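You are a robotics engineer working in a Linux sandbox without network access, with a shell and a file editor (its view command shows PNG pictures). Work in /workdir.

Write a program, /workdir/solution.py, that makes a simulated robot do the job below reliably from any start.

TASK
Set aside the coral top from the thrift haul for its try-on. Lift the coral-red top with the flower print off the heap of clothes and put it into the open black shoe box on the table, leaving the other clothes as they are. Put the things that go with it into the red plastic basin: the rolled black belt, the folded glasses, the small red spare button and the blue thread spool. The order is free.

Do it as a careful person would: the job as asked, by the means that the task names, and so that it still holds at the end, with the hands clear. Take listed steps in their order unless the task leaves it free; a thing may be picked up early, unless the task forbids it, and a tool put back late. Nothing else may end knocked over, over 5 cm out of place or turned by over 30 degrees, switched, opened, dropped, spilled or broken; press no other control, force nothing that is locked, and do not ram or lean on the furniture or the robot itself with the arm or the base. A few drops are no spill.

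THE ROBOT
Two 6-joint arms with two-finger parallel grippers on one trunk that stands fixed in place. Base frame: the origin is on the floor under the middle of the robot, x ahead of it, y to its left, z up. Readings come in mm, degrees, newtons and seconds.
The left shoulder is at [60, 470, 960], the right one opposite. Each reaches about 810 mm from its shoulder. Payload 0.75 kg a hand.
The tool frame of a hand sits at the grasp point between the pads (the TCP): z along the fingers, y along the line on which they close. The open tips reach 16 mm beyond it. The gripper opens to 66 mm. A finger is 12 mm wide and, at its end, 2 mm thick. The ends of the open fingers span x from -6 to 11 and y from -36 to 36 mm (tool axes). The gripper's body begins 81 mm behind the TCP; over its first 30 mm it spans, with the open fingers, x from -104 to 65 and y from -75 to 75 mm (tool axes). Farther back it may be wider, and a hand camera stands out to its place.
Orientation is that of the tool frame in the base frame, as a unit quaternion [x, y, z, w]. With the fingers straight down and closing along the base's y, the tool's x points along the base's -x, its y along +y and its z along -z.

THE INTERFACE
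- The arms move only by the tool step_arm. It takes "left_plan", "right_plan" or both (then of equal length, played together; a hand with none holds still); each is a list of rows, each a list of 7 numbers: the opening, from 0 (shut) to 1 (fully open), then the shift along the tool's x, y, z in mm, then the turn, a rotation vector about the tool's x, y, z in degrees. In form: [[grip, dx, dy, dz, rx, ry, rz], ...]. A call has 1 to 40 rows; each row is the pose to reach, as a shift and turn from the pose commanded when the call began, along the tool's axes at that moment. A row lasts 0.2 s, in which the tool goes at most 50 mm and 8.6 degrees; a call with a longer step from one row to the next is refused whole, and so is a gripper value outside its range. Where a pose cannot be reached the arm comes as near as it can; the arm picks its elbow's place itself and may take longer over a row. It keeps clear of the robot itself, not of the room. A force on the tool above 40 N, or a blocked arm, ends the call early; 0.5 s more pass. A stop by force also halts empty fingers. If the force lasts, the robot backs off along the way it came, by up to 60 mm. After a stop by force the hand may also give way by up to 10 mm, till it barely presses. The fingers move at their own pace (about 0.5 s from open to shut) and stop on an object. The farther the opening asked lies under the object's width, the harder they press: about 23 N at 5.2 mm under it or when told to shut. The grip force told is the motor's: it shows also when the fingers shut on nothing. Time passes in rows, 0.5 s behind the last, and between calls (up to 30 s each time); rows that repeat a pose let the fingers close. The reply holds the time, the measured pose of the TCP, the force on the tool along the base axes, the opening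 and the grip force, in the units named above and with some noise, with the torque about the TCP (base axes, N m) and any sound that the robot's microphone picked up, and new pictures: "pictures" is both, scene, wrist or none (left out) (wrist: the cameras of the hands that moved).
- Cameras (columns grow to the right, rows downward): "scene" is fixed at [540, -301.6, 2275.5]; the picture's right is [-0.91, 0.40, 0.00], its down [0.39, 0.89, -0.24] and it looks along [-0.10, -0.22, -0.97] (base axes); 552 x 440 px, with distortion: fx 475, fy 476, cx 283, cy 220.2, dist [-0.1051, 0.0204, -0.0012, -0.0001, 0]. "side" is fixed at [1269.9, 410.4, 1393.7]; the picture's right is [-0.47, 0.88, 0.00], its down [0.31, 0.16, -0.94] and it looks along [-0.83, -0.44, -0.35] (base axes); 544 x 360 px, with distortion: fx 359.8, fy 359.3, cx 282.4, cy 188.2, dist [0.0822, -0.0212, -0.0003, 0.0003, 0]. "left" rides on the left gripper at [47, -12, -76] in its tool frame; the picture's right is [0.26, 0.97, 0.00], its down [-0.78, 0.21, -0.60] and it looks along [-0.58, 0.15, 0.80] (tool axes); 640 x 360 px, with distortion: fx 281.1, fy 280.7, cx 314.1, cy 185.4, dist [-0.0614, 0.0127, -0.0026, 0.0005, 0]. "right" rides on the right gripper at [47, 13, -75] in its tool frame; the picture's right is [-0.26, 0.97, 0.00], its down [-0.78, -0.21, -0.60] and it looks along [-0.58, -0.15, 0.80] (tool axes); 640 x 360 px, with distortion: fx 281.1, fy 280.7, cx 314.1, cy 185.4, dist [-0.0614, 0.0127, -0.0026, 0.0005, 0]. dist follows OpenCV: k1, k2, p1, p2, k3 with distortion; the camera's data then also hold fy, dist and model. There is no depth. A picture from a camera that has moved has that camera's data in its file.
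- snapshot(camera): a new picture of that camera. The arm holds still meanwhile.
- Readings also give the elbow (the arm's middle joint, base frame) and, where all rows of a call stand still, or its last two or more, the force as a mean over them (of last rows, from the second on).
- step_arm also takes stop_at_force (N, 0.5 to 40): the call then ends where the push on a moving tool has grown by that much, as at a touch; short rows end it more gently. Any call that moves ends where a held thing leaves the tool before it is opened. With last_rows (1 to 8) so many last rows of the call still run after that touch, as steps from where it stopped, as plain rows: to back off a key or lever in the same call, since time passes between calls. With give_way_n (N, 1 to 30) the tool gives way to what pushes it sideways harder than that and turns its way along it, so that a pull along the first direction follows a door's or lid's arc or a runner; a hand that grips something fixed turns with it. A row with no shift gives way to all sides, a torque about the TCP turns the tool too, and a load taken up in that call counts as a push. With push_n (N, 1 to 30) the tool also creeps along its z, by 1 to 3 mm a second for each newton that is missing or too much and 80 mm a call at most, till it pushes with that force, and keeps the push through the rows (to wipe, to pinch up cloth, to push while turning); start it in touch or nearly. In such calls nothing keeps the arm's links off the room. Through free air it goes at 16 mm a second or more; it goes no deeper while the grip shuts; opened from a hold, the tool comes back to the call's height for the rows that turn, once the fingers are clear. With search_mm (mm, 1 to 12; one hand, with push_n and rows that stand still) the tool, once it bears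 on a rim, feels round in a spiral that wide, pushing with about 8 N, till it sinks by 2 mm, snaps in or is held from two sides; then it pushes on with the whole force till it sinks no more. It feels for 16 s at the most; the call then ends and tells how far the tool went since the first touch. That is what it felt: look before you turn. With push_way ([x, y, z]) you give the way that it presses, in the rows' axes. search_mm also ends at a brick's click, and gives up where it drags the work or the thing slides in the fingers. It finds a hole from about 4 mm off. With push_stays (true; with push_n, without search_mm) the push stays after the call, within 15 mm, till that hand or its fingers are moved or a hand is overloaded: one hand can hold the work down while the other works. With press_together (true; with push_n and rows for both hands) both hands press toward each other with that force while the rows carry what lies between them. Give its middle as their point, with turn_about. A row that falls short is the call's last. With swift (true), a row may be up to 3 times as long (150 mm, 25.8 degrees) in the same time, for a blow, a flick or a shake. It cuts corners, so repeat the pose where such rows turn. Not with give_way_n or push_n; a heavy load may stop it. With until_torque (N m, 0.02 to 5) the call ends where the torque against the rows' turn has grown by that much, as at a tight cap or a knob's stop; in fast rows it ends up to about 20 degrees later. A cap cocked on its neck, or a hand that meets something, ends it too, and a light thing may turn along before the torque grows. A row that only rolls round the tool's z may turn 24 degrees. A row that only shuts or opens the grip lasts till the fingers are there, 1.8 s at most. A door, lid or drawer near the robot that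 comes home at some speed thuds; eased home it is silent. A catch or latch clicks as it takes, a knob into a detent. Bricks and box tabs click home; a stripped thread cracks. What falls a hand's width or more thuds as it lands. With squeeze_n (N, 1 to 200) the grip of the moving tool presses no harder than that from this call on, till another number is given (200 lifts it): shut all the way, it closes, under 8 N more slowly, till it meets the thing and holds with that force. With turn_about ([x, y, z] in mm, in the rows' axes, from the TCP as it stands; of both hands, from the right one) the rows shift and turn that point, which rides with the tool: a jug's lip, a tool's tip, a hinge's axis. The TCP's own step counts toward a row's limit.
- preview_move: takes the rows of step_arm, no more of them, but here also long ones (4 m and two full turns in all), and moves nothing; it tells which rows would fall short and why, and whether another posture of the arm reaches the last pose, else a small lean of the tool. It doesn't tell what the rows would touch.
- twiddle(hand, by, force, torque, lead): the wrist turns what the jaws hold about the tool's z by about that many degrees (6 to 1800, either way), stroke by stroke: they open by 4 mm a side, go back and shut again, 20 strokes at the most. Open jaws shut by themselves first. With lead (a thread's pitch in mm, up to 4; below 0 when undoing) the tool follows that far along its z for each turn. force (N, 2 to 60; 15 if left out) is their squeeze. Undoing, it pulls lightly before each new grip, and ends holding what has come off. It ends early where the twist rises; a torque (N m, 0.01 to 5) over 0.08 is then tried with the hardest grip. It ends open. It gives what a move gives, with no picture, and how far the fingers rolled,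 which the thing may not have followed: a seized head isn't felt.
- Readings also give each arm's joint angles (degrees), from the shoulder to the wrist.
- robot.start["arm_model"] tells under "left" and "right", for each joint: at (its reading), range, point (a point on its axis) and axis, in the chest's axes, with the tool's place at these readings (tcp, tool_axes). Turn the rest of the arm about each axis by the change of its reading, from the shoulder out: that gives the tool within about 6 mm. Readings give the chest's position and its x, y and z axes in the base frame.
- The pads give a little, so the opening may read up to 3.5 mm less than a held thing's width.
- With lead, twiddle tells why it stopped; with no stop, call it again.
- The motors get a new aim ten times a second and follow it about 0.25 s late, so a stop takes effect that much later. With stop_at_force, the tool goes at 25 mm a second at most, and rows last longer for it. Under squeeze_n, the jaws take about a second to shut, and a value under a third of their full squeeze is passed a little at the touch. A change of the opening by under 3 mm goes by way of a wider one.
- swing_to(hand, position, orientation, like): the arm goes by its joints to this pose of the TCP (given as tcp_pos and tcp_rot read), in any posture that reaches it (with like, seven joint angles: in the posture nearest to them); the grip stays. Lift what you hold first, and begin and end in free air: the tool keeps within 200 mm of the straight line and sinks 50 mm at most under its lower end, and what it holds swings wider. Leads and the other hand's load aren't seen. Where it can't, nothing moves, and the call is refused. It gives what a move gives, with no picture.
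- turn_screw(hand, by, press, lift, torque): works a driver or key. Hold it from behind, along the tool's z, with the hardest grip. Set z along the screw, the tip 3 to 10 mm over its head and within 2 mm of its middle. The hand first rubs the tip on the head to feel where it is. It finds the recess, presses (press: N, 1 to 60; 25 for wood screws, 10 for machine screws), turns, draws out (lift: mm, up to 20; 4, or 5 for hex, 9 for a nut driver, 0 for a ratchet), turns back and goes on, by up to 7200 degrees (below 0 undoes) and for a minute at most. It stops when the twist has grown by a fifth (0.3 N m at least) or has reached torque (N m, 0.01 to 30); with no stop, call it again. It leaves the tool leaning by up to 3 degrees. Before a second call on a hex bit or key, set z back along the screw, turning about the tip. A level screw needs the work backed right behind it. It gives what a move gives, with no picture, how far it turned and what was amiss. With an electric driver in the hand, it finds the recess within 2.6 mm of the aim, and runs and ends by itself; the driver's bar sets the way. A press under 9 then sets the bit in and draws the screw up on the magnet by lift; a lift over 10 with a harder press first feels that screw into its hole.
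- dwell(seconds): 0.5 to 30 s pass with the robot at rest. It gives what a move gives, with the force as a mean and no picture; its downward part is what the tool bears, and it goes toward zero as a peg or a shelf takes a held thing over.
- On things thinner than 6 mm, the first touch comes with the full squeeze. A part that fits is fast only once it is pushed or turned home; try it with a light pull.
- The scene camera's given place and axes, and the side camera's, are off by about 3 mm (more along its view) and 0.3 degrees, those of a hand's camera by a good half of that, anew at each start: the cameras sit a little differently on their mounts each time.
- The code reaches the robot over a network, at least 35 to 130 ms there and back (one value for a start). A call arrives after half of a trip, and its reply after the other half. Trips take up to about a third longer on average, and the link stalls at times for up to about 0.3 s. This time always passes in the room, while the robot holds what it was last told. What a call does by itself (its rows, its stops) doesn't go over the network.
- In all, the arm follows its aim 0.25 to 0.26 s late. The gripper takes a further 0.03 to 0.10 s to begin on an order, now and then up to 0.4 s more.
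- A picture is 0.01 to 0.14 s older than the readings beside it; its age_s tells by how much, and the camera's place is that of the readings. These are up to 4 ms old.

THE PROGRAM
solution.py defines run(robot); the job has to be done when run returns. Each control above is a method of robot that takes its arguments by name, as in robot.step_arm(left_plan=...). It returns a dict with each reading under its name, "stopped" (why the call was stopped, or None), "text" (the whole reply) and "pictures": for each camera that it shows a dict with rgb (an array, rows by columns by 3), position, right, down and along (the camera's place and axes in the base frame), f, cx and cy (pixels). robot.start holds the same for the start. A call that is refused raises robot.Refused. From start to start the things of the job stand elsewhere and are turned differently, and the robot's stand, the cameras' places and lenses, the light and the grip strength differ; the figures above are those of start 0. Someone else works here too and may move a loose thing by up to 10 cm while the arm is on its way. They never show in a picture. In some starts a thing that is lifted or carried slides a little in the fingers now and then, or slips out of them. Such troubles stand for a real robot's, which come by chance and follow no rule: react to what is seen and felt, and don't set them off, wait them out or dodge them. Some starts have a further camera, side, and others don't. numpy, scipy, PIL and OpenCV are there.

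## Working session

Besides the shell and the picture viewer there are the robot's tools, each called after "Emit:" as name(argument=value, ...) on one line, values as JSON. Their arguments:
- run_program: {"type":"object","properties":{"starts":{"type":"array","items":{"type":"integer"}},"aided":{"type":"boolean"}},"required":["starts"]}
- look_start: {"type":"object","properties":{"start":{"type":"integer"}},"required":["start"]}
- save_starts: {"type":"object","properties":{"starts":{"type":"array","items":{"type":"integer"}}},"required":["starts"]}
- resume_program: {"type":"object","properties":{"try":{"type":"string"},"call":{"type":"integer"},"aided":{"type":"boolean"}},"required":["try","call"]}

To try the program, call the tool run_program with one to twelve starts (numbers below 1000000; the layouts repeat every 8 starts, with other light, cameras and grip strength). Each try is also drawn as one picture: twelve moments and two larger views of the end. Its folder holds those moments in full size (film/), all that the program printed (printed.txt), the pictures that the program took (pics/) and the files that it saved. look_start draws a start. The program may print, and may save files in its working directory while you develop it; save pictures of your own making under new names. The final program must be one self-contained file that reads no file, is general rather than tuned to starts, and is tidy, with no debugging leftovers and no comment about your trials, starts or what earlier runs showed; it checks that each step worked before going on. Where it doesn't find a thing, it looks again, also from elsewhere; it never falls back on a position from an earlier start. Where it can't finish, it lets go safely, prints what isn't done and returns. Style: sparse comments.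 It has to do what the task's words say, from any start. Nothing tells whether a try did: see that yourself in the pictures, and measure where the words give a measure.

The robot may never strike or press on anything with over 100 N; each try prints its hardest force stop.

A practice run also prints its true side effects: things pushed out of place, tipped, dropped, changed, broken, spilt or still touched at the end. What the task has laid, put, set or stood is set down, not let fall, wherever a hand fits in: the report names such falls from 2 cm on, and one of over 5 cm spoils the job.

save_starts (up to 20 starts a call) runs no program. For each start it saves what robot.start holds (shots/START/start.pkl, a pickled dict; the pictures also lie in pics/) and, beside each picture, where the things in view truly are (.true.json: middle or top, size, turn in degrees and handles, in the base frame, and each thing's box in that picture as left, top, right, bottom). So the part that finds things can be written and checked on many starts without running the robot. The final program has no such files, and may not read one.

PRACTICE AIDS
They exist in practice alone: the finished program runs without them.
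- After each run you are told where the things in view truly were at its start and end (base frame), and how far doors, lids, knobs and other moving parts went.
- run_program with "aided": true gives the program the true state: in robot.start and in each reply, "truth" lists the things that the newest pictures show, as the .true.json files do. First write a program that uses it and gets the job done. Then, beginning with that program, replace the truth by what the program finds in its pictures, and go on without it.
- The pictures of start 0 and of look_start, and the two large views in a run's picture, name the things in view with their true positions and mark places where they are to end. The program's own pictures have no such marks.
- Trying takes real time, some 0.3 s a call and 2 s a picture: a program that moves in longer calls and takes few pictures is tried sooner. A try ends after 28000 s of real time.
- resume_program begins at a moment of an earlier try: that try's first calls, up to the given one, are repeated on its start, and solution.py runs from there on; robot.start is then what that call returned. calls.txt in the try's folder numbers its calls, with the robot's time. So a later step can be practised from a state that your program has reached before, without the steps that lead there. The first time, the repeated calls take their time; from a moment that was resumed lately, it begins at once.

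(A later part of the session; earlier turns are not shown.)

```bash
cd /workdir && cat src/c_arm.py src/dbg.py
```

```text
# ---------------------------------------------------------------- the arm

def divided(poses, distance, angle):
    """The steps from the first pose through the others, none longer than distance or angle."""
    steps = []
    for (p0, R0), (p1, R1) in zip(poses, poses[1:]):
        spin = Rot.from_matrix(R0.T @ R1).as_rotvec(degrees=True)
        n = int(max(length(p1 - p0) / distance, length(spin) / angle)) + 1
        steps += [(p0 + (p1 - p0) * k / n, R0 @ Rot.from_rotvec(spin * k / n, degrees=True).as_matrix()) for k in range(1, n + 1)]
    return steps


class Arm:
    """One arm. Its methods take true poses; the readings are corrected by what calibrate() found."""

    def __init__(self, robot, side):
        self.robot, self.side, self.reply = robot, side, robot.start
        model = robot.start['arm_model'][side]
        joints = np.array([*np.array(model['point'])[[1, 3, 5]], model['tcp']], float)
        self.shoulder = joints[0] + robot.start['chest position']
        self.upper, self.fore, self.hand = length(np.diff(joints, axis=0))
        self.span = self.upper + self.fore + self.hand + TIP
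        self.error, self.mount = np.zeros(5), np.zeros(3)
        self.datum = self.joints(*self.from_polar([0, 480, TABLE + 60, 0, 0, 0]))
        self.aim = self.reading()
        self.aim_known = True
        self.opening = FULL_GAP
        self.tone = None

    def reading(self, reply=None):
        reply = reply or self.reply
        return np.array(reply[self.side + '_tcp_pos'], float), Rot.from_quat(reply[self.side + '_tcp_rot']).as_matrix()

    @property
    def gap(self):
        return self.reply[self.side + '_finger_gap']

    @property
    def upward_force(self):
        return self.reply[self.side + '_wrist_force'][2]

    def joints(self, p, R):
        """The six joint angles for poses; shoulder, elbow and wrist bend downward."""
        d = p - self.hand * R[..., 2] - self.shoulder
        far = length(d)
        elbow = np.arccos(np.clip((far ** 2 - self.upper ** 2 - self.fore ** 2) / (2 * self.upper * self.fore), -1, 1))
        dip = -np.arcsin(d[..., 2] / far) - np.arctan2(self.fore * np.sin(elbow), self.upper + self.fore * np.cos(elbow))
        W = turn('y', -np.degrees(dip + elbow)) @ turn('z', -bearing(d)) @ R @ turn('y', -90.0)
        wrist = np.arctan2(W[..., 1, 0], -W[..., 2, 0]), np.arccos(np.clip(W[..., 0, 0], -1, 1)), np.arctan2(W[..., 0, 1], W[..., 0, 2])
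        return np.degrees(np.stack([np.arctan2(d[..., 1], d[..., 0]), dip, elbow, *wrist], -1))

    def frame(self, q):
        upper = turn('z', q[..., 0]) @ turn('y', q[..., 1])
        fore = upper @ turn('y', q[..., 2])
        R = fore @ turn('x', q[..., 3]) @ turn('y', q[..., 4]) @ turn('x', q[..., 5]) @ turn('y', 90.0)
        return self.shoulder + self.upper * upper[..., 0] + self.fore * fore[..., 0] + self.hand * R[..., 2], R

    def base_shift(self, error):
        return self.frame(self.datum)[0] - self.frame(self.datum + np.r_[0, error])[0]

    def as_true(self, p, R, error=None):
        error = self.error if error is None else error
        p, R = self.frame(self.joints(p, R) + np.r_[0, error])
        return p + self.base_shift(error), R

    def joints_for(self, p, R):
        """What the joints read when the hand truly is at a pose."""
        return self.joints(p - self.base_shift(self.error), R) - np.r_[0, self.error]

    def pose(self):
        return self.as_true(*self.reading())

    def slack(self, p, R):
        """How many degrees poses lie inside the arm's limits."""
        q = self.joints_for(p, R)[..., 1:]
        return np.minimum(q - [-105, 20, -80, 16, -160], [-11, 143, 80, 120, 160] - q).min(-1)

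    def view(self, reply=None, load=None):
        reply = reply or self.reply
        view, (p, R) = View(reply['pictures'][self.side]), self.reading(reply)
        view.eye, gap = view.eye + R @ self.mount, reply[self.side + '_finger_gap']
        roots = np.mgrid[-30:25:12j, gap / 2:gap / 2 + 50:12j, -74:-45:4j].reshape(3, -1).T
        for sign in (1, -1):
            view.hide(p + finger_points(gap, sign, 40) @ R.T, 7)
            view.hide(p + roots * [1, sign, 1] @ R.T, 7)
        if load is not None:
            view.hide(p + load @ R.T, 12)
        true_p, true_R = self.as_true(p, R)
        view.eye, view.axes, view.tone = true_p + (view.eye - p) @ R @ true_R.T, view.axes @ R @ true_R.T, self.tone
        return view

    def look(self, load=None):
        self.reply = {**self.reply, 'pictures': self.robot.snapshot(camera=self.side)['pictures']}
        return self.view(load=load)

    def hide_from(self, view):
        p, R = self.reading()
        joints = self.shoulder, np.array(self.reply[self.side + '_elbow']), p - self.hand * R[:, 2]
        ball = np.vstack([ring(55, 0, 8), 55 * UP, -55 * UP])
        for a, b in zip(joints, joints[1:]):
            view.hide(np.vstack([a + ball, b + ball]), 2)
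        view.hide(p + hand_points(FULL_GAP) @ R.T, 3)

    def play(self, aims, **options):
        """Leads the commanded pose through aims."""
        steps = divided([self.aim, *aims], 49, 8.5)
        for first in range(0, len(steps), 40):
            chunk, (p0, R0) = steps[first:first + 40], self.aim
            rows = [[float(x) for x in (self.opening / FULL_GAP, *R0.T @ (p - p0), *Rot.from_matrix(R0.T @ R).as_rotvec(degrees=True))] for p, R in chunk]
            self.reply = self.robot.step_arm(**{self.side + '_plan': rows}, **options)
            self.aim = chunk[-1]
            self.aim_known &= 'out of reach' not in self.reply['text']
            if self.reply['stopped']:
                self.aim, self.aim_known = self.reading(), False
                raise Trouble(self.reply['stopped'])

    def lead(self, poses, pace=15.0, **options):
        """Takes the hand through poses. The command runs ahead of each joint by what friction will hold it back."""
        last = self.joints(*self.reading())
        lag, aims = wrap(last - self.joints(*self.aim)), []
        for p, R in divided([self.pose(), *poses], pace, 7.5):
            q, reach = self.joints_for(p, R), apart(p - 0.7 * self.hand * R[:, 2], self.shoulder)
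            step = wrap(q - last)
            rising, falling = np.array([[-0.1, reach / 400 - 1.3, -0.5, 0, 0, -0.2], [0.1, reach / 150 - 0.9, 0.3, 0.4, 0.45, 0.2]])
            gain = np.where(step > 0, rising, falling) - lag
            reverses = (lag - (rising + falling) / 2) * step > 0
            change = np.where(reverses, gain * 0.85 * (abs(step) > 0.15), gain * np.minimum(abs(step) / 15, 1))
            lag = lag + change
            aims += [self.frame(last - lag)] * int(abs(change).max() > 0.8) + [self.frame(q - lag)]
            last = q
        self.play(aims + aims[-1:] * (3 if 'pictures' in options else 1), **options)

    def grip(self, opening, **options):
        """Sets the fingers; a jolt that stops them on the way is followed by a second try."""
        self.opening = float(np.clip(opening, 1.3, FULL_GAP))
        try:
            self.play([self.aim], **options)
        except Trouble:
            self.play([self.aim], **options)

    def polar(self, p, R):
        """A pose as bearing, radius and height about the shoulder, then tilt and spin as seen along that bearing."""
        d = p - self.shoulder
        local = turn('z', -bearing(d)) @ R
        axis = np.cross(-UP, local[:, 2])
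        tilt = axis / max(length(axis), 1e-9) * np.degrees(np.arccos(np.clip(-local[2, 2], -1, 1)))
        flat = Rot.from_rotvec(-tilt, degrees=True).apply(-local[:, 0])
        return np.array([bearing(d), np.hypot(d[0], d[1]), p[2], tilt[0], tilt[1], bearing(flat)])

    def from_polar(self, q):
        R = turn('z', q[0]) @ Rot.from_rotvec([q[3], q[4], 0], degrees=True).as_matrix() @ hand_frame(q[5])
        return at_height(self.shoulder + q[1] * heading(q[0]), q[2]), R

    def within_reach(self, q):
        """The pose for polar coordinates, drawn in toward the shoulder if the arm is too short for it."""
        p, R = self.from_polar(q)
        while self.joints_for(p, R)[2] < 16 and apart(p, self.shoulder) > 200:
            p = p - heading(q[0])
        return p, R

    def leaning(self, q):
        """Polar coordinates with the hand leaned outward as far as the arm needs to get there."""
        options = q - np.outer(np.arange(0, 61, 3), np.eye(6)[4])
        return max(options, key=lambda option: min(self.slack(*self.from_polar(option)), 14))

    def leg(self, a, b, pace=42.0):
        d = abs(b - a)
        n = int(np.ceil(1.05 * max(np.hypot(np.radians(d[0]) * max(a[1], b[1]), np.hypot(d[1], d[2])) / pace, (d[0] + length(d[3:])) / 7.5)))
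        return [self.within_reach(q) for q in np.linspace(a, b, n + 1)[1:]]

    def travel(self, stations, pace=42.0, **options):
        """Goes round the shoulder through polar stations, with a short halt at each."""
        poses = []
        for a, b in zip([self.polar(*self.pose()), *stations], stations):
            leg = self.leg(np.array(a, float), np.array(b, float), pace)
            poses += leg + leg[-1:]
        self.lead(poses[:-1] or [self.pose()], pace, **options)

    def rise(self, height, pace=15.0, **options):
        self.travel([self.polar(*self.pose()) + [0, 0, height, 0, 0, 0]], pace, **options)

    def regain_aim(self):
        """Rises into free air, where a swing sets the commanded pose anew."""
        self.rise(np.clip(TABLE + 200 - self.pose()[0][2], 5, 130))
        p, R = self.within_reach(self.polar(*self.reading()) + [0, -8, 15, 0, 0, 0])
        self.reply = self.robot.swing_to(hand=self.side, position=p.tolist(), orientation=Rot.from_matrix(R).as_quat().tolist(),
                                         like=list(self.reply[self.side + '_joint angles']))
        self.aim, self.aim_known = (p, R), True

    def find_mount(self, replies):
        """Finds how far the camera sits from its given place, by the outline of the open fingertips in its pictures."""
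        view, (p, R) = View(replies[0]['pictures'][self.side]), self.reading(replies[0])
        shade = np.percentile([reply['pictures'][self.side]['rgb'].mean(-1) for reply in replies], 70, axis=0)
        shade = cv2.GaussianBlur(np.log(shade + 4).astype(np.float32), (0, 0), 0.8)
        outline = np.vstack([np.linspace(a, b, 10)[1:-1] for a, b in zip(TIP_OUTLINE, TIP_OUTLINE[1:])]) + [0, FULL_GAP / 2, 0]
        outward, mount = np.repeat([[1, 0.6, 0], [0, 0, 1], [-1, 0, 0]], 8, 0), np.zeros(3)
        for step, width in ((1, 1.2), (0.15, 0.5)):
            mounts = mount + step * np.array(list(product(range(-7, 8), repeat=3))) * [1, 1, 2] @ view.axes @ R
            contrast = 0
            for finger, sign in product((1, -1), repeat=2):
                uv = view.pixels(p + ((outline + sign * width * outward) * [1, finger, 1] - mounts[:, None]) @ R.T)
                contrast = contrast + sign * cv2.remap(shade, uv.astype(np.float32), None, cv2.INTER_LINEAR).mean(1) / 2
            mount = mounts[contrast.argmax()]
        self.mount = mount * (contrast.max() > 0.2)

    def calibrate(self, replies):
        """Finds the joints' offsets at which the table's grain agrees between pictures. Returns how many points agree."""
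        self.find_mount(replies)
        self.tone = np.median([self.view(reply).table_tone() for reply in replies], 0)
        p, R = (np.array(part) for part in zip(*map(self.reading, replies)))
        raw = [View(reply['pictures'][self.side]) for reply in replies]
        mounts, sights = np.einsum('nj,njk->nk', [v.eye for v in raw] - p, R) + self.mount, [v.axes for v in raw] @ R
        centre = at_height((p - 80 * R[..., 0]).mean(0), TABLE)

        def misfit(error, first, second, rays, others):
            true_p, true_R = self.as_true(p, R, error)
            eyes, axes = true_p + np.einsum('njk,nk->nj', true_R, mounts), sights @ np.swapaxes(true_R, 1, 2)
            d = np.einsum('nj,njk->nk', rays, axes[first])
            q = np.einsum('njk,nk->nj', axes[second], eyes[first] + d * (TABLE - eyes[first, 2:]) / d[:, 2:] - eyes[second])
            return np.r_[raw[0].lens[0, 0] * (q[:, :2] / q[:, 2:] - others[:, :2] / others[:, 2:]).ravel(), np.tile(error * PRIOR, 100)]

        for span in (20, 10, 4):
            views = [self.view(reply) for reply in replies]
            grains = [grain(view, centre) for view in views]
            ties = [(i, j, views[i].axes @ (centre + here - views[i].eye), views[j].axes @ (centre + there - views[j].eye))
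                    for i, j in np.ndindex(len(views), len(views)) if i != j for here, there in tie_points(grains[i], grains[j], span)]
            if len(ties) < 20:
                return 0
            ties = [np.array(column) for column in zip(*ties)]
            self.error = least_squares(misfit, self.error, loss='soft_l1', f_scale=span / 12, args=ties).x
        return int((abs(misfit(self.error, *ties)[:2 * len(ties[0])]) < 0.6).sum()) // 2


TIP_OUTLINE = np.array([[11.3, 7.2, 2], [8.5, 0, TIP], [-1.5, 0, TIP], [-4.2, 0, 2]])
PRIOR = np.array([0.6, 0.6, 0.02, 0.02, 0.02])
GRAIN_STEP, GRAIN_CELLS = 1.5, 260


def grain(view, centre):
    """The fine pattern of the bare table, and where it is seen."""
    colours, seen = view.plan(centre, GRAIN_CELLS, GRAIN_STEP)
    smooth = cv2.GaussianBlur(colours, (0, 0), 1)
    bare = (smooth.max(-1) - smooth.min(-1) < 0.25) & (smooth.mean(-1) > -0.6) & (smooth.mean(-1) < 0.3)
    bare = cv2.erode(bare * seen, disc(3))
    shade = smooth.mean(-1)
    return (shade - cv2.GaussianBlur(shade * bare, (0, 0), 5) / (cv2.GaussianBlur(bare, (0, 0), 5) + 1e-4)) * bare, bare


def tie_points(first, second, span, half=16):
    (a, a_seen), (b, b_seen) = first, second
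    cells = range(half + span, len(a) - half - span, 22)
    for i in cells:
        for j in cells:
            patch = np.s_[i - half:i + half, j - half:j + half]
            if a_seen[i, j] and b_seen[i, j] and a_seen[patch].mean() > 0.85 and b_seen[patch].mean() > 0.7:
                fit = cv2.matchTemplate(b[i - half - span:i + half + span, j - half - span:j + half + span], a[patch], cv2.TM_CCOEFF_NORMED)
                row, col = np.unravel_index(fit.argmax(), fit.shape)
                if fit[row, col] > 0.6 and 0 < row < 2 * span and 0 < col < 2 * span:
                    here = np.array([j - GRAIN_CELLS, i - GRAIN_CELLS, 0])
                    yield GRAIN_STEP * here, GRAIN_STEP * (here + [summit(fit[row], col) - span, summit(fit[:, col], row) - span, 0])


# ---- dev harness
import pickle as _pk, time as _tm, traceback as _tb
np.set_printoptions(suppress=True, precision=1, linewidth=200)
_OUT = open('out.txt', 'w')
_LOG = []
def dbg(*a):
    print(*a, file=_OUT, flush=True)
class _Proxy:
    def __init__(s, robot):
        s._r = robot; s.start = robot.start; s.Refused = robot.Refused; s.n = 0
        _LOG.append(('start', {}, dict(robot.start)))
    def __getattr__(s, name):
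        f = getattr(s._r, name)
        def call(**kw):
            t0 = _tm.time(); r = f(**kw); s.n += 1
            _LOG.append((name, kw, dict(r)))
            side = 'left' if 'left_plan' in kw or kw.get('hand') == 'left' or kw.get('camera') == 'left' else 'right'
            rows = kw.get(side + '_plan', [])
            if name != 'snapshot':
                a = ARMS.get(side); e = ''
                if a is not None and rows:
                    aim = a.aim[0] + a.aim[1] @ np.array(rows[-1][1:4]); e = np.array(r[side + '_tcp_pos']) - aim
                f3 = lambda v, d=0: ','.join(f'{x:.{d}f}' for x in v)
                miss = a.as_true(*a.reading(r))[0] - WANT.pop(side) if side in WANT else []
                dbg(f"  #{s.n} n{len(rows)} t{r['t']:.0f} p={f3(a.as_true(*a.reading(r))[0])} miss={f3(miss,1)} lag={f3(e)} F={f3(r[side+'_wrist_force'])} g={r[side+'_finger_gap']}/{r[side+'_grasp_force']:.0f}", ('SLOW %.0f' % (_tm.time()-t0)) if _tm.time()-t0 > 15 else '', ('STOP ' + str(r['stopped'])) if r['stopped'] else '', *[l[:200] for l in r['text'].split('\n') if any(w in l for w in ('thud', 'short', 'click', 'sound'))])
            else:
                dbg(f"  #{s.n} snap {kw['camera']}")
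            return r
        return call
ARMS = {}
_arm_init = Arm.__init__
def _init(self, robot, side):
    _arm_init(self, robot, side); ARMS[side] = self
Arm.__init__ = _init
WANT = {}
_lead = Arm.lead
def _lead2(self, poses, *a, **k):
    WANT[self.side] = poses[-1][0]; _lead(self, poses, *a, **k)
Arm.lead = _lead2
KEYS = dict(belt='rolled belt', spool='thread spool', glasses='folded glasses', button='button', basin='red plastic basin', box='shoe box', top='coral print fleece top')
def peek(job, tag, *names):
    if 'truth' not in job.robot.start: return
    r = job.robot.snapshot(camera=job.arm.side)
    dbg('   PEEK', tag, *[f"{n}:{[int(x) for x in t['centre']]} y{t.get('yaw')} t{t.get('tilt')} z{t.get('foot_top_z')}" for n in names for t in r['truth'] if t['name'] == KEYS[n]])
def side_view(job):
    if 'side' in job.robot.start['pictures']: job.robot.snapshot(camera='side')
IDS = {(540.0, -301.6, 2275.5): 0, (905.4, 276.8, 2024.4): 1, (515.9, 502.7, 2029.2): 2, (455.3, 319.5, 2138.5): 3, (573.1, 294.8, 2087.3): 4, (766.6, -512.3, 2214.5): 5, (932.3, 541.4, 2339.6): 6, (768.3, -152.7, 2193.3): 7, (518.1, -668.2, 2249.9): 8, (586.0, 578.1, 2030.2): 9, (464.1, 697.4, 2332.6): 10, (670.9, 604.9, 2059.1): 11, (582.3, -83.3, 2067.4): 12, (431.1, -304.1, 2293.2): 13, (333.7, 502.7, 2046.7): 14, (586.3, -419.1, 2262.1): 15, (319.5, -492.6, 2288.2): 16, (613.2, 579.1, 2026.9): 17, (313.7, 487.6, 2030.0): 18, (837.7, 471.0, 2051.2): 19, (368.7, 403.6, 2065.4): 20, (377.7, -262.5, 2295.2): 21, (588.8, 491.0, 2056.6): 22, (561.9, -834.5, 2189.5): 23, (95.0, -448.3, 2281.7): 24, (734.4, 526.2, 2024.4): 25, (720.8, 310.4, 2040.7): 26, (235.7, 422.4, 2104.2): 27, (646.2, -112.6, 2052.8): 28, (571.1, -539.4, 2265.7): 29, (225.4, 460.7, 2037.8): 30, (708.4, -448.2, 2232.0): 31,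 (771.9, -504.2, 2201.5): 32, (535.8, 348.3, 2095.8): 33, (707.6, 413.2, 2023.6): 34, (532.5, 6.8, 2117.4): 35, (551.2, 327.3, 2084.4): 36, (353.7, -474.2, 2289.3): 37, (347.0, 554.0, 2031.3): 38, (703.7, -329.7, 2234.0): 39}
DO_SMALL = DO_TOP = 1
VARIANTS = {}
_run = run
def run(robot):
    v = VARIANTS.get(IDS.get(tuple(round(float(x), 1) for x in robot.start['pictures']['scene']['position'])), {}); globals().update(v); dbg('variant', v)
    try:
        _run(_Proxy(robot))
    except Exception:
        dbg(_tb.format_exc()); print(_tb.format_exc()[-600:])
    _pk.dump(_LOG, open('log.pkl', 'wb'))
    _pk.dump({k: (a.error, a.tone, a.mount) for k, a in ARMS.items()}, open('cal.pkl', 'wb'))
```

```bash
cd /workdir && cat src/b_see.py
```

```text
# ---------------------------------------------------------------- seeing

class View:
    """A picture, the place of its camera and the pixels that the robot leaves free."""

    def __init__(self, pic):
        self.rgb = pic['rgb'].astype(np.float32)
        self.eye = np.array(pic['position'], float)
        self.axes = np.array([pic['right'], pic['down'], pic['along']], float)
        self.lens = np.array([[pic['f'], 0, pic['cx']], [0, pic.get('fy', pic['f']), pic['cy']], [0, 0, 1]])
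        self.dist = np.array(pic.get('dist', np.zeros(5)), float)
        self.free = np.ones(self.rgb.shape[:2], np.uint8)
        self.tone = None

    def pixels(self, points):
        d = (points - self.eye) @ self.axes.T
        x, y = (d[..., i] / np.maximum(d[..., 2], 1e-3) for i in (0, 1))
        r2 = x * x + y * y
        k1, k2, p1, p2, k3 = self.dist
        k = 1 + r2 * (k1 + r2 * (k2 + r2 * k3))
        u = self.lens[0, 0] * (x * k + 2 * p1 * x * y + p2 * (r2 + 2 * x * x)) + self.lens[0, 2]
        v = self.lens[1, 1] * (y * k + 2 * p2 * x * y + p1 * (r2 + 2 * y * y)) + self.lens[1, 2]
        return np.where((r2 < 4)[..., None], np.stack([u, v], -1), np.nan)

    def hide(self, points, margin):
        uv = self.pixels(points)
        uv = uv[~np.isnan(uv[:, 0])]
        if len(uv) > 2:
            hull = cv2.convexHull(uv.round().astype(np.int32))
            cv2.fillConvexPoly(self.free, hull, 0)
            cv2.polylines(self.free, [hull], True, 0, 2 * margin + 1)

    def without(self, hulls, margin):
        view = copy(self)
        view.free = self.free.copy()
        for points in hulls:
            view.hide(points, margin)
        return view

    def table_tone(self):
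        colours = self.rgb[self.free > 0][::5]
        return np.median(colours[colours.min(1) >= np.median(colours.min(1))], 0)

    def plan(self, centre, n, step):
        """The picture laid on the level plane through centre: log colour against the table's, and where it is seen."""
        offsets = np.arange(-n, n + 1) * step
        points = centre + np.stack([*np.meshgrid(offsets, offsets), np.zeros((2 * n + 1,) * 2)], -1)
        uv = np.nan_to_num(self.pixels(points), nan=-9).astype(np.float32)
        rgb = cv2.remap(self.rgb, uv, None, cv2.INTER_LINEAR, borderMode=cv2.BORDER_REPLICATE)
        seen = cv2.remap(self.free, uv, None, cv2.INTER_NEAREST) * (apart(points, self.eye) < 3 * (self.eye[2] - centre[2]))
        return np.log((rgb + 4) / (self.tone + 4)).astype(np.float32), seen.astype(np.float32)


def disc(radius):
    size = 2 * max(1, round(radius)) + 1
    return cv2.getStructuringElement(cv2.MORPH_ELLIPSE, (size, size))


def ramp(value, low, high):
    return np.clip((value - low) / (high - low), 0, 1)


def redness(c):
    return c[..., 0] - c[..., 1] - np.maximum(c[..., 1] - c[..., 2], 0)


def red(c, step):
    return ramp(redness(c), 0.25, 0.65)


def coral(c, step):
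    return ramp(redness(c), 0.45, 0.85) * ramp(c[..., 0], -1.0, -0.6)


def blue(c, step):
    return ramp(c[..., 2] - c[..., 1], 0.25, 0.5) * ramp(c[..., 2], -1.6, -1.1)


def black(c, step):
    return ramp(-c[..., 0], 0.6, 1.1) * ramp(c[..., 2] - c[..., 0], -0.45, -0.1)


def cardboard(c, step):
    return ramp(c[..., 1] - c[..., 2], 0.08, 0.25) * ramp(c[..., 1] - c[..., 2], 1.1, 0.8) * ramp(redness(c), 0.3, 0.1)


def fruit(c, step):
    return cv2.morphologyEx(ramp(c.max(-1) - c.min(-1), 0.6, 1.0) * ramp(c.max(-1), -0.9, -0.6), cv2.MORPH_OPEN, disc(9 / step))


def wire(c, step):
    shade = np.ascontiguousarray(c[..., 2])
    return ramp(cv2.morphologyEx(shade, cv2.MORPH_BLACKHAT, disc(5 / step)), 0.15, 0.6) * ramp(c[..., 0] - c[..., 2], 0.05, 0.3)


def edge(c, step):
    return ramp(cv2.morphologyEx(c.mean(-1), cv2.MORPH_GRADIENT, disc(3 / step)), 0.1, 0.5)


@dataclass
class Shape:
    """How a thing looks in one way of lying: convex parts with or without its colour, or wires."""
    pose: str
    colour: object
    level: float
    reach: float
    parts: tuple = ()
    wires: tuple = ()
    period: float = 0
    band: float = 6
    rim: tuple = ()
    hull: tuple = ()

    def kernel(self, eye, place, yaw, step):
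        n = int(self.reach / step)
        centre, spin = at_height(place, TABLE), turn('z', yaw)

        def cast(points):
            p = centre + points @ spin.T
            flat = eye + (p - eye) * ((eye[2] - TABLE - self.level) / (eye[2] - p[:, 2]))[:, None]
            return np.round(16 * ((flat - centre)[:, :2] / step + n)).astype(np.int32)

        body = np.zeros((2 * n + 1,) * 2, np.uint8)
        for points, value in sorted(self.parts, key=lambda part: -length(centre + spin @ part[0].mean(0) - eye)):
            cv2.fillConvexPoly(body, cv2.convexHull(cast(points)), value, shift=4)
        for points in self.wires:
            cv2.polylines(body, [cast(points)], False, 1, max(1, round(3 / step)), shift=4)
        inside = (body - cv2.erode(body, disc(self.band / step))).astype(np.float32)
        outside = (cv2.dilate(body, disc(self.band / step)) - body).astype(np.float32)
        least = 60 / step ** 2
        return cv2.GaussianBlur(inside / max(inside.sum(), least) - outside / max(outside.sum(), least), (0, 0), 0.7)


@dataclass
class Thing:
    shape: Shape
    place: np.ndarray
    yaw: float = 0.0
    score: float = 0.0
    seen: float = 0.0
    tail: tuple = ()

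    def points(self, local):
        return self.place + np.asarray(local, float) @ turn('z', self.yaw).T

    def body(self):
        """Points on the thing, in its own axes."""
        lines = [np.linspace(a, b, int(length(b - a) / 6) + 2)[1:] for w in self.shape.wires + self.tail for a, b in zip(w, w[1:])]
        return np.vstack([points for points, _ in self.shape.parts] + [line - 2 * UP for line in lines] + list(self.shape.hull))


def on_its_side(points, middle, radius):
    return (points - middle * UP) @ turn('y', 90.0).T + radius * UP


def glasses_wires():
    a = np.linspace(0, 2 * np.pi, 25)
    u, b = (np.sign(f) * np.abs(f) ** 0.7 for f in (np.cos(a), np.sin(a)))
    rims = [np.c_[side + 25.2 * u, -15.5 + 6 * b, 20.4 + 17.7 * b] for side in (-32.8, 32.8)]
    rest = ([[-8, -13, 29], [8, -13, 29]],
            [[-57, -12, 30], [-64.6, -8.4, 31], [-62, -1.9, 29], [25.6, 11.2, 24], [50, 9, 10]],
            [[57, -12, 30], [65.7, -8, 31], [64.4, 5.6, 25], [-34.6, 18.2, 19], [-52.6, 14, 6]])
    return rims + [np.array(w, float) for w in rest]


def glasses_shape(pose, roll):
    wires = [w @ turn('x', roll).T for w in glasses_wires()]
    every = np.vstack(wires)
    middle = (every.min(0) + every.max(0)) / 2
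    wires = tuple(w - at_height(middle, every[:, 2].min() - 2) for w in wires)
    corners = tuple(np.array([x, y, 0]) * np.ptp(every, axis=0) / 2 for x in (-1, 1) for y in (-1, 1))
    return Shape(pose, wire, 22, 105, wires=wires, period=360, band=4, hull=corners)


SPOOL_PARTS = ((drum(14, 0, 4), 0), (drum(12.5, 4, 39), 1), (drum(14, 39, 43), 0))
BOX_CORNERS = np.array([[1, 1, 0], [-1, 1, 0], [-1, -1, 0], [1, -1, 0]]) * [BOX_LENGTH / 2, BOX_WIDTH / 2, 0]
BUCKLE = np.array([[39.8, -13.5, 2], [73, 0, 2], [73, 0, 36], [39.8, -13.5, 36]])
SHAPES = {
    'basin': [Shape('flat', red, 70, 170, ((np.vstack([ring(BASIN_RIM, 76, 48), ring(BASIN_FLOOR + 2, 0, 48)]), 1),), band=8)],
    'box': [Shape('flat', cardboard, 120, 210, ((BOX_CORNERS + 120 * UP, 1),), period=180, band=8,
                  rim=(Shape('flat', edge, 120, 210, wires=(BOX_CORNERS[[0, 1, 2, 3, 0]] + 120 * UP,), band=18),))],
    'button': [Shape('flat', red, 3, 30, ((drum(11, 0, 4), 1),)),
               Shape('rolling', red, 11, 40, ((on_its_side(drum(11, 0, 4), 2, 11), 1),), period=180)],
    'spool': [Shape('flat', blue, 22, 55, SPOOL_PARTS),
              Shape('rolling', blue, 14, 55, tuple((on_its_side(p, 21.5, 14), v) for p, v in SPOOL_PARTS), period=180)],
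    'belt': [Shape('flat', black, 25, 95, ((drum(BELT_OUTER, 0, BELT_HEIGHT), 1),), band=8),
             Shape('rolling', black, 40, 110, ((on_its_side(drum(BELT_OUTER, 0, BELT_HEIGHT), 19, BELT_OUTER), 1),), period=180, band=8)],
    'glasses': [glasses_shape('flat', 0), glasses_shape('turned', 180), glasses_shape('face', 108), glasses_shape('back', -75)],
    'buckle': [Shape(pose, wire, 20, 110, wires=(BUCKLE * [1, s, 1],), period=360, band=4) for pose, s in (('flat', 1), ('turned', -1))],
}


def summit(row, i):
    if not 0 < i < len(row) - 1:
        return i
    return i + 0.5 * (row[i - 1] - row[i + 1]) / min(row[i - 1] - 2 * row[i] + row[i + 1], -1e-9)


def slide(views, shape, near, span, yaws, step):
    """Slides a shape over the views; the score is its colour inside its outline less that outside."""
    m, n = int(span / step), int(shape.reach / step)
    layers = []
    for view in views:
        colours, seen = view.plan(at_height(near, TABLE + shape.level), m + n, step)
        for look in (shape, *shape.rim) if seen.any() else ():
            colour = (look.colour(colours, step) * seen).astype(np.float32)
            layers.append((view.eye, look, colour if look.wires else colour - seen / 2, colour, seen))
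    best, top = Thing(shape, at_height(near, TABLE)), -np.inf
    for yaw in yaws if layers else ():
        kernels = [look.kernel(eye, near, yaw, step) for eye, look, *_ in layers]
        fit = sum(cv2.matchTemplate(layer[2], k, cv2.TM_CCORR) for layer, k in zip(layers, kernels))
        row, col = np.unravel_index(fit.argmax(), fit.shape)
        if fit[row, col] > top:
            top, window = fit[row, col], np.s_[row:row + 2 * n + 1, col:col + 2 * n + 1]
            score = min(top, sum((layer[3][window] * k).sum() for layer, k in zip(layers, kernels)))
            seen = sum((layer[4][window] * abs(k)).sum() / abs(k).sum().clip(1e-6) for layer, k in zip(layers, kernels))
            shift = step * np.array([summit(fit[row], col) - m, summit(fit[:, col], row) - m, 0])
            best = Thing(shape, at_height(near, TABLE) + shift, yaw, score / max(seen, 0.5), seen)
    return best


def locate(views, name, near, span, step=1.0):
    """The best fit of a thing within span of a place; its usual way of lying wins a close call."""
    fits = []
    for shape in SHAPES[name]:
        fit = slide(views, shape, near, span, np.arange(0, shape.period or 1, 7.5), 2 * step)
        if span > 30:
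            fit = slide(views, shape, fit.place, 16 * step, fit.yaw + np.arange(-10, 11, 5) if shape.period else [0], 2 * step)
        fit = slide(views, shape, fit.place, 5 * step, fit.yaw + np.arange(-6, 7, 1.5) if shape.period else [0], step)
        fits.append(fit)
        if fit.score > GOOD[name][1]:
            break
    return max(fits, key=lambda fit: fit.score + 0.05 * (fit.shape.pose == 'flat'))


# Scores from which a fit counts, and from which no other way of lying need be tried; area of the colour in mm^2.
GOOD = {'basin': (0.3, 0), 'box': (0.2, 0), 'button': (0.35, 0.6), 'spool': (0.3, 0.6), 'belt': (0.45, 0.7),
        'glasses': (0.25, 0.5), 'buckle': (0.1, 1)}
AREA = {'basin': (9000, 45000), 'box': (15000, 110000), 'button': (70, 900), 'spool': (60, 2200), 'belt': (2200, 11000), 'glasses': (700, 9000)}


def blobs(views, colour, centre, span, step, join):
    """Patches on the level plane through centre that have a colour in all views of them, each as the places of its cells."""
    n = int(span / step)
    least = np.min([np.where(seen > 0, colour(colours, step), 2) for colours, seen in (view.plan(centre, n, step) for view in views)], 0)
    mask = cv2.morphologyEx(((least > 0.5) & (least < 2)).astype(np.uint8), cv2.MORPH_CLOSE, disc(join / step))
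    count, labels, stats, _ = cv2.connectedComponentsWithStats(mask)
    found = []
    for i in range(1, count):
        x, y, w, h, area = stats[i]
        if area * step ** 2 >= 50:
            rows, cols = np.nonzero(labels[y:y + h, x:x + w] == i)
            found.append(centre + step * np.c_[cols + x - n, rows + y - n, 0 * rows])
    return found


def search(views, name, centre, span, allowed=lambda place: True, step=1.0):
    """The best fit of a thing among all patches of its colour and size, or None."""
    shape, tried, fits = SHAPES[name][0], [], []
    for view in views:
        for cells in blobs([view], shape.colour, at_height(centre, TABLE + shape.level), span, 2 * step, 8 if shape.wires else 3):
            place = cells.mean(0)
            if AREA[name][0] < len(cells) * 4 * step ** 2 < AREA[name][1] and allowed(place) and all(apart(place, p) > 0.25 * shape.reach for p in tried):
                tried.append(place)
                fits.append(locate(views, name, place, 0.6 * shape.reach, step))
    fits = [fit for fit in fits if fit.score > GOOD[name][0] and allowed(fit.place)]
    return max(fits, key=lambda fit: fit.score * min(fit.seen, 2) ** 0.5, default=None)


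def find_top(views, centre, span, step=3.0, least=6000):
    """The outline of the largest coral patch on the level plane through centre, anticlockwise, or None."""
    cells = max(blobs(views, coral, centre, span, step, 24), key=len, default=[])
    if len(cells) * step ** 2 > least:
        return cells[cv2.convexHull(cells[:, :2].astype(np.float32), returnPoints=False)[:, 0]]


def coral_at(box, view):
    """The cells of coral that a view shows within the box's rim, and those beyond it; in the box's axes."""
    patches = blobs([view], coral, at_height(box.place, BOX_RIM_Z), 330, 3.0, 30)
    cells = (np.vstack([np.zeros((0, 3))] + [cells for cells in patches if len(cells) > 90]) - box.place) @ turn('z', box.yaw)
    beyond = (abs(cells) - BOX_CORNERS[0])[:, :2].max(1)
    return cells[beyond < 0], cells[beyond > 10]


def print_height(views, place, span):
    """The height at which the views agree best on the print round a place, and how well."""
    heights, scores = np.arange(TABLE + 10, TABLE + 170, 4.0), []
    for z in heights:
        plans = [view.plan(at_height(place, z), int(span / 2), 2.0) for view in views]
        plans = [(c[..., 1] - cv2.GaussianBlur(c[..., 1], (0, 0), 5), seen > 0) for c, seen in plans]
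        pairs = [(a[a_seen & b_seen], b[a_seen & b_seen]) for (a, a_seen), (b, b_seen) in combinations(plans, 2)]
        a, b = np.hstack(pairs)
        scores.append(a @ b / (length(a) * length(b) + 10))
    return heights[np.argmax(scores)], max(scores)


def find_fruit(view, basin, heap):
    """The cells of the brightly coloured pile that stands near the basin and higher than it, or None."""
    patches = blobs([view], fruit, at_height(basin, TABLE + 140), 480, 3.0, 24)
    patches = [cells for cells in patches if len(cells) * 9 > 2000 and (heap is None or apart(cells.mean(0), heap) > 300)]
    return np.vstack(patches) if patches else None


def with_buckle(views, belt):
    if belt.shape.pose != 'flat':
        return belt
    fits = [slide(views, shape, belt.place, 3, np.arange(0, 360, 3), 1.0) for shape in SHAPES['buckle']]
    best = max(fits, key=lambda fit: fit.score * fit.seen * (1.3 if fit.shape.pose == 'flat' else 1))
    return replace(belt, yaw=best.yaw, tail=best.shape.wires)
```

```bash
cd /workdir && for s in 17 20 22; do echo "=== $s"; grep -n -A200 '^top ' runs/019_start$s/out.txt | grep -v 'snap' | grep -E '^[0-9]+[-:](top|grip on top|edge shift|boxed|flap)|g=([0-9]|1[0-9]|2[0-9])\.|PEEK' | cut -c1-200; done
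```

```text
=== 17
24:top [ 503.3 -111.9  860. ] 870.0 0.851109 [ 491.3 -113.9  858. ]
25-grip on top [ 395.8 -129.6  828. ] [-60.8 687.  828.   -9.5 -33.7 -15.7] [ 1.   0.2 -0. ]
27-edge shift 2.6180535204505047
31-  #20 n1 t68 p=397,-133,838 miss= lag=4,-3,13 F=3,-7,9 g=1.7/0 SLOW 145 
32-top: it is not in the fingers
33-  #21 n1 t69 p=391,-135,836 miss= lag=-2,-4,11 F=-1,-2,9 g=29.7/0 SLOW 87 
39-boxed [[0, 0], [0, 0]]
43:top [ 498.8 -114.9  860. ] 870.0 0.80022615 [ 483.8 -115.9  858. ]
44-grip on top [ 385.9 -104.5  828. ] [-60.4 660.3 828.   -6.3 -24.2 -14.7] [ 1.   0.3 -0. ]
46-edge shift 0.7983498140329548
50-  #33 n1 t101 p=385,-108,836 miss= lag=1,-1,4 F=6,-9,8 g=1.7/0 SLOW 103 
51-top: it is not in the fingers
52-  #34 n1 t102 p=382,-109,834 miss= lag=-2,-2,2 F=5,-12,7 g=29.4/0 SLOW 53 
53-  #35 n15 t106 p=379,-99,980 miss=2.0,0.1,-0.2 lag=1,-3,-30 F=-3,0,-7 g=29.7/0 SLOW 75 
58-boxed [[0, 0], [0, 0]]
62:top [ 491.3 -117.9  860. ] 870.0 0.80676425 [ 472.3 -115.9  858. ]
63-grip on top [ 380.8 -137.5  828. ] [-62.2 686.7 828.   -6.4 -34.4 -10.6] [ 1.   0.3 -0. ]
65-edge shift 1.1835708697707297
69-  #46 n1 t135 p=382,-139,836 miss= lag=4,0,4 F=-7,13,5 g=1.4/0 SLOW 58 
70-top: it is not in the fingers
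77-boxed [[0, 0], [0, 0]]
81:top [ 486.8 -119.4  860. ] 870.0 0.7964434 [ 469.8 -118.4  858. ]
82-grip on top [ 369.8 -113.1  828. ] [-62.  660.  828.   -4.  -24.7  -9.1] [ 0.9  0.3 -0. ]
84-edge shift -1.705757450468841
88-  #59 n1 t168 p=371,-115,836 miss= lag=5,1,3 F=-11,20,4 g=0.6/0 SLOW 84 
89-top: it is not in the fingers
90-  #60 n1 t169 p=367,-117,835 miss= lag=2,-1,2 F=-7,12,4 g=29.4/0 SLOW 68 
91-  #61 n15 t172 p=363,-111,986 miss=-0.1,-1.8,6.1 lag=2,-2,-27 F=11,-24,2 g=29.7/0 SLOW 74 
96-boxed [[0, 0], [0, 0]]
100:top [ 483.8 -119.4  860. ] 870.0 0.77425915 [ 466.8 -117.4  858. ]
101-grip on top [ 382.1 -164.1  828. ] [-63.1 710.9 828.   -5.2 -39.7  -7.4] [ 0.9  0.3 -0. ]
103-edge shift 2.29385439111471
107-  #72 n1 t202 p=381,-167,837 miss= lag=1,-1,4 F=-3,4,8 g=4.2/14 SLOW 95 
111-  #76 n1 t209 p=376,-167,831 miss= lag=3,-1,4 F=0,-1,7 g=4.2/15 SLOW 99 
112-  #77 n20 t214 p=428,52,1301 miss=-3.1,1.4,0.5 lag=9,-10,-26 F=-0,-2,-10 g=3.9/14 SLOW 158 
114-   PEEK lifted top:[441, 27, 1130] yNone tNone zNone
117-  #80 n15 t218 p=435,331,1298 miss=0.0,-1.2,-2.2 lag=9,-5,-12 F=2,-2,-9 g=3.9/14 SLOW 32 
119-   PEEK over top:[433, 338, 1106] yNone tNone zNone box:[442, 335, 821] y-91.0 t1 z[760.0, 882.0]
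120-  #82 n25 t223 p=429,335,836 miss=2.1,3.4,2.4 lag=4,1,6 F=5,-1,8 g=3.6/14 SLOW 71 
122-   PEEK down top:[452, 349, 805] yNone tNone zNone box:[442, 335, 820] y-91.0 t1 z[760.0, 881.0]
126-   PEEK left top:[456, 353, 807] yNone tNone zNone box:[442, 336, 821] y-91.0 t1 z[760.0, 881.0]
131-boxed [[2426, 0], [2687, 0]]
=== 20
206:top [ 493.9 -109.1  860. ] 878.0 0.89010847 [ 493.9 -110.1  866. ]
207-grip on top [ 397.2 -130.3  836. ] [-60.7 688.5 836.   -9.8 -33.6 -16.3] [ 1.   0.2 -0. ]
209-edge shift -0.6632535335125596
213-  #138 n1 t221 p=400,-131,846 miss= lag=6,-0,10 F=-5,10,6 g=0.4/1 SLOW 124 
214-top: it is not in the fingers
221-boxed [[0, 0], [0, 0]]
225:top [ 486.4 -109.1  860. ] 874.0 0.74147046 [ 485.4 -113.1  862. ]
226-grip on top [374.3 -81.5 832. ] [-60.3 634.7 832.   -6.4 -19.  -18.5] [ 1.   0.2 -0. ]
228-edge shift 2.6873814713560025
232-  #151 n1 t253 p=374,-80,838 miss= lag=1,2,6 F=-6,12,5 g=0.0/21 SLOW 84 
233-top: it is not in the fingers
234-  #152 n1 t254 p=373,-82,838 miss= lag=-1,0,6 F=5,-9,2 g=29.6/0 SLOW 73 
240-boxed [[0, 0], [0, 119]]
244:top [ 480.4 -107.6  860. ] 878.0 0.7183828 [ 472.4 -105.6  866. ]
245-grip on top [ 382.5 -136.2  836. ] [-62.  686.6 836.   -5.8 -34.5  -9.6] [ 0.9  0.3 -0. ]
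247-edge shift -4.431012777462081
251-  #164 n1 t285 p=378,-140,840 miss= lag=4,1,4 F=-0,-1,6 g=0.0/21 SLOW 90 
252-top: it is not in the fingers
253-  #165 n1 t287 p=375,-141,840 miss= lag=1,-1,4 F=1,-3,0 g=29.6/0 SLOW 87 
259-boxed [[0, 0], [0, 0]]
263:top [ 475.9 -110.6  860. ] 874.0 0.6951895 [ 474.9 -110.6  862. ]
264-grip on top [351.2 -76.5 832. ] [-62.  619.2 832.   -3.1 -14.7 -12. ] [ 1.   0.3 -0. ]
266-edge shift 2.32485307787364
270-  #177 n1 t318 p=350,-79,833 miss= lag=1,-1,3 F=2,-4,5 g=3.8/13 SLOW 115 
274-  #181 n1 t325 p=342,-78,831 miss= lag=2,2,1 F=-10,18,2 g=3.8/13 SLOW 145 
275-  #182 n19 t330 p=431,53,1301 miss=-4.5,-1.7,1.1 lag=6,-11,-25 F=2,-3,-7 g=3.4/13 SLOW 225 
277-   PEEK lifted top:[450, 26, 1067] yNone tNone zNone
280-  #185 n14 t333 p=429,333,1304 miss=-2.7,1.7,4.0 lag=7,-3,-9 F=0,-1,-9 g=3.4/13 SLOW 71 
282-   PEEK over top:[426, 364, 1059] yNone tNone zNone box:[440, 338, 821] y-92.0 t1 z[760.0, 882.0]
283-  #187 n26 t339 p=425,331,841 miss=0.6,-0.5,7.4 lag=3,-1,11 F=3,-1,10 g=3.4/13 SLOW 71 
285-   PEEK down top:[446, 346, 802] yNone tNone zNone box:[440, 338, 820] y-92.0 t1 z[760.0, 881.0]
289-   PEEK left top:[452, 349, 807] yNone tNone zNone box:[440, 338, 821] y-92.0 t1 z[760.0, 882.0]
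294-boxed [[1961, 0], [2388, 0]]
=== 22
24:top [ 497.1 -106.   860. ] 874.0 0.8939348 [ 496.1 -111.   862. ]
25-grip on top [ 399.9 -125.8  832. ] [-60.3 686.1 832.   -9.5 -33.7 -15.7] [ 1.   0.2 -0. ]
27-edge shift 2.7998661243616407
31-  #20 n1 t62 p=405,-127,844 miss= lag=7,1,9 F=-2,5,7 g=1.6/1 SLOW 107 
32-top: it is not in the fingers
39-boxed [[0, 0], [0, 96]]
43:top [ 489.6 -107.5  860. ] 874.0 0.80362266 [ 485.6 -111.5  862. ]
44-grip on top [ 387.5 -108.8  832. ] [-60.5 665.2 832.   -7.7 -29.  -14.8] [ 1.   0.3 -0. ]
46-edge shift 0.763945984535706
50-  #33 n1 t94 p=392,-109,838 miss= lag=6,0,6 F=-5,10,6 g=2.4/1 SLOW 74 
51-top: it is not in the fingers
58-boxed [[0, 0], [0, 0]]
62:top [ 486.6 -110.5  860. ] 874.0 0.7985835 [ 475.6 -112.5  862. ]
63-grip on top [ 383.2 -136.1  832. ] [-61.9 687.1 832.   -7.7 -34.1 -12.8] [ 1.   0.3 -0. ]
65-edge shift 4.007214964082159
69-  #46 n1 t127 p=385,-138,836 miss= lag=4,-1,7 F=-1,2,6 g=7.2/0 SLOW 101 
73-  #50 n1 t134 p=378,-140,835 miss= lag=5,-1,2 F=-2,4,6 g=2.0/0 SLOW 87 
74-top: it is not in the fingers
75-  #51 n1 t135 p=377,-141,836 miss= lag=4,-1,4 F=-0,1,1 g=29.8/0 SLOW 110 
81-boxed [[0, 0], [0, 95]]
85:top [ 485.1 -109.   860. ] 874.0 0.76672846 [ 480.1 -111.   862. ]
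86-grip on top [368.9 -99.6 832. ] [-61.5 648.2 832.   -3.6 -24.7  -8.3] [ 0.9  0.3 -0. ]
88-edge shift 0.8058757860640338
92-  #63 n1 t167 p=365,-100,831 miss= lag=0,1,-0 F=-4,7,4 g=3.6/9 SLOW 72 
96-  #67 n1 t174 p=362,-103,830 miss= lag=2,1,-1 F=-7,12,2 g=3.6/12 SLOW 61 
97-  #68 n19 t178 p=433,55,1298 miss=-4.0,-1.8,-1.7 lag=8,-12,-28 F=2,-5,-6 g=3.6/11 SLOW 132 
99-   PEEK lifted top:[447, 34, 1085] yNone tNone zNone
101-  #71 n14 t182 p=480,331,1301 miss=-2.9,0.1,0.8 lag=8,-4,-15 F=1,-1,-9 g=3.6/12 SLOW 93 
103-   PEEK over top:[496, 337, 1072] yNone tNone zNone box:[441, 335, 822] y-92.0 t2 z[760.0, 885.0]
104-  #73 n25 t188 p=476,333,835 miss=1.3,2.4,1.2 lag=2,0,4 F=-5,2,7 g=3.6/11 SLOW 60 
106-   PEEK down top:[458, 322, 810] yNone tNone zNone box:[441, 335, 822] y-92.0 t1 z[760.0, 883.0]
110-   PEEK left top:[457, 323, 813] yNone tNone zNone box:[441, 335, 822] y-92.0 t2 z[760.0, 884.0]
115-boxed [[2896, 446], [3073, 296]]
116-flap [ -64.8 -121.6  120. ] [-67.6 -55.8 120. ]
119-  #83 n1 t209 p=494,260,816 miss= lag=1,-0,2 F=-2,1,5 g=9.6/25 SLOW 47 
121-   PEEK pinched top:[458, 316, 804] yNone tNone zNone box:[442, 333, 821] y-91.0 t1 z[760.0, 883.0]
122-  #85 n19 t213 p=421,377,841 miss=-0.7,-2.2,1.4 lag=2,-2,5 F=2,-1,8 g=9.0/23 SLOW 57 
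126-   PEEK tucked top:[425, 374, 806] yNone tNone zNone box:[441, 334, 822] y-92.0 t2 z[760.0, 884.0]
131-boxed [[1765, 0], [2469, 0]]
```

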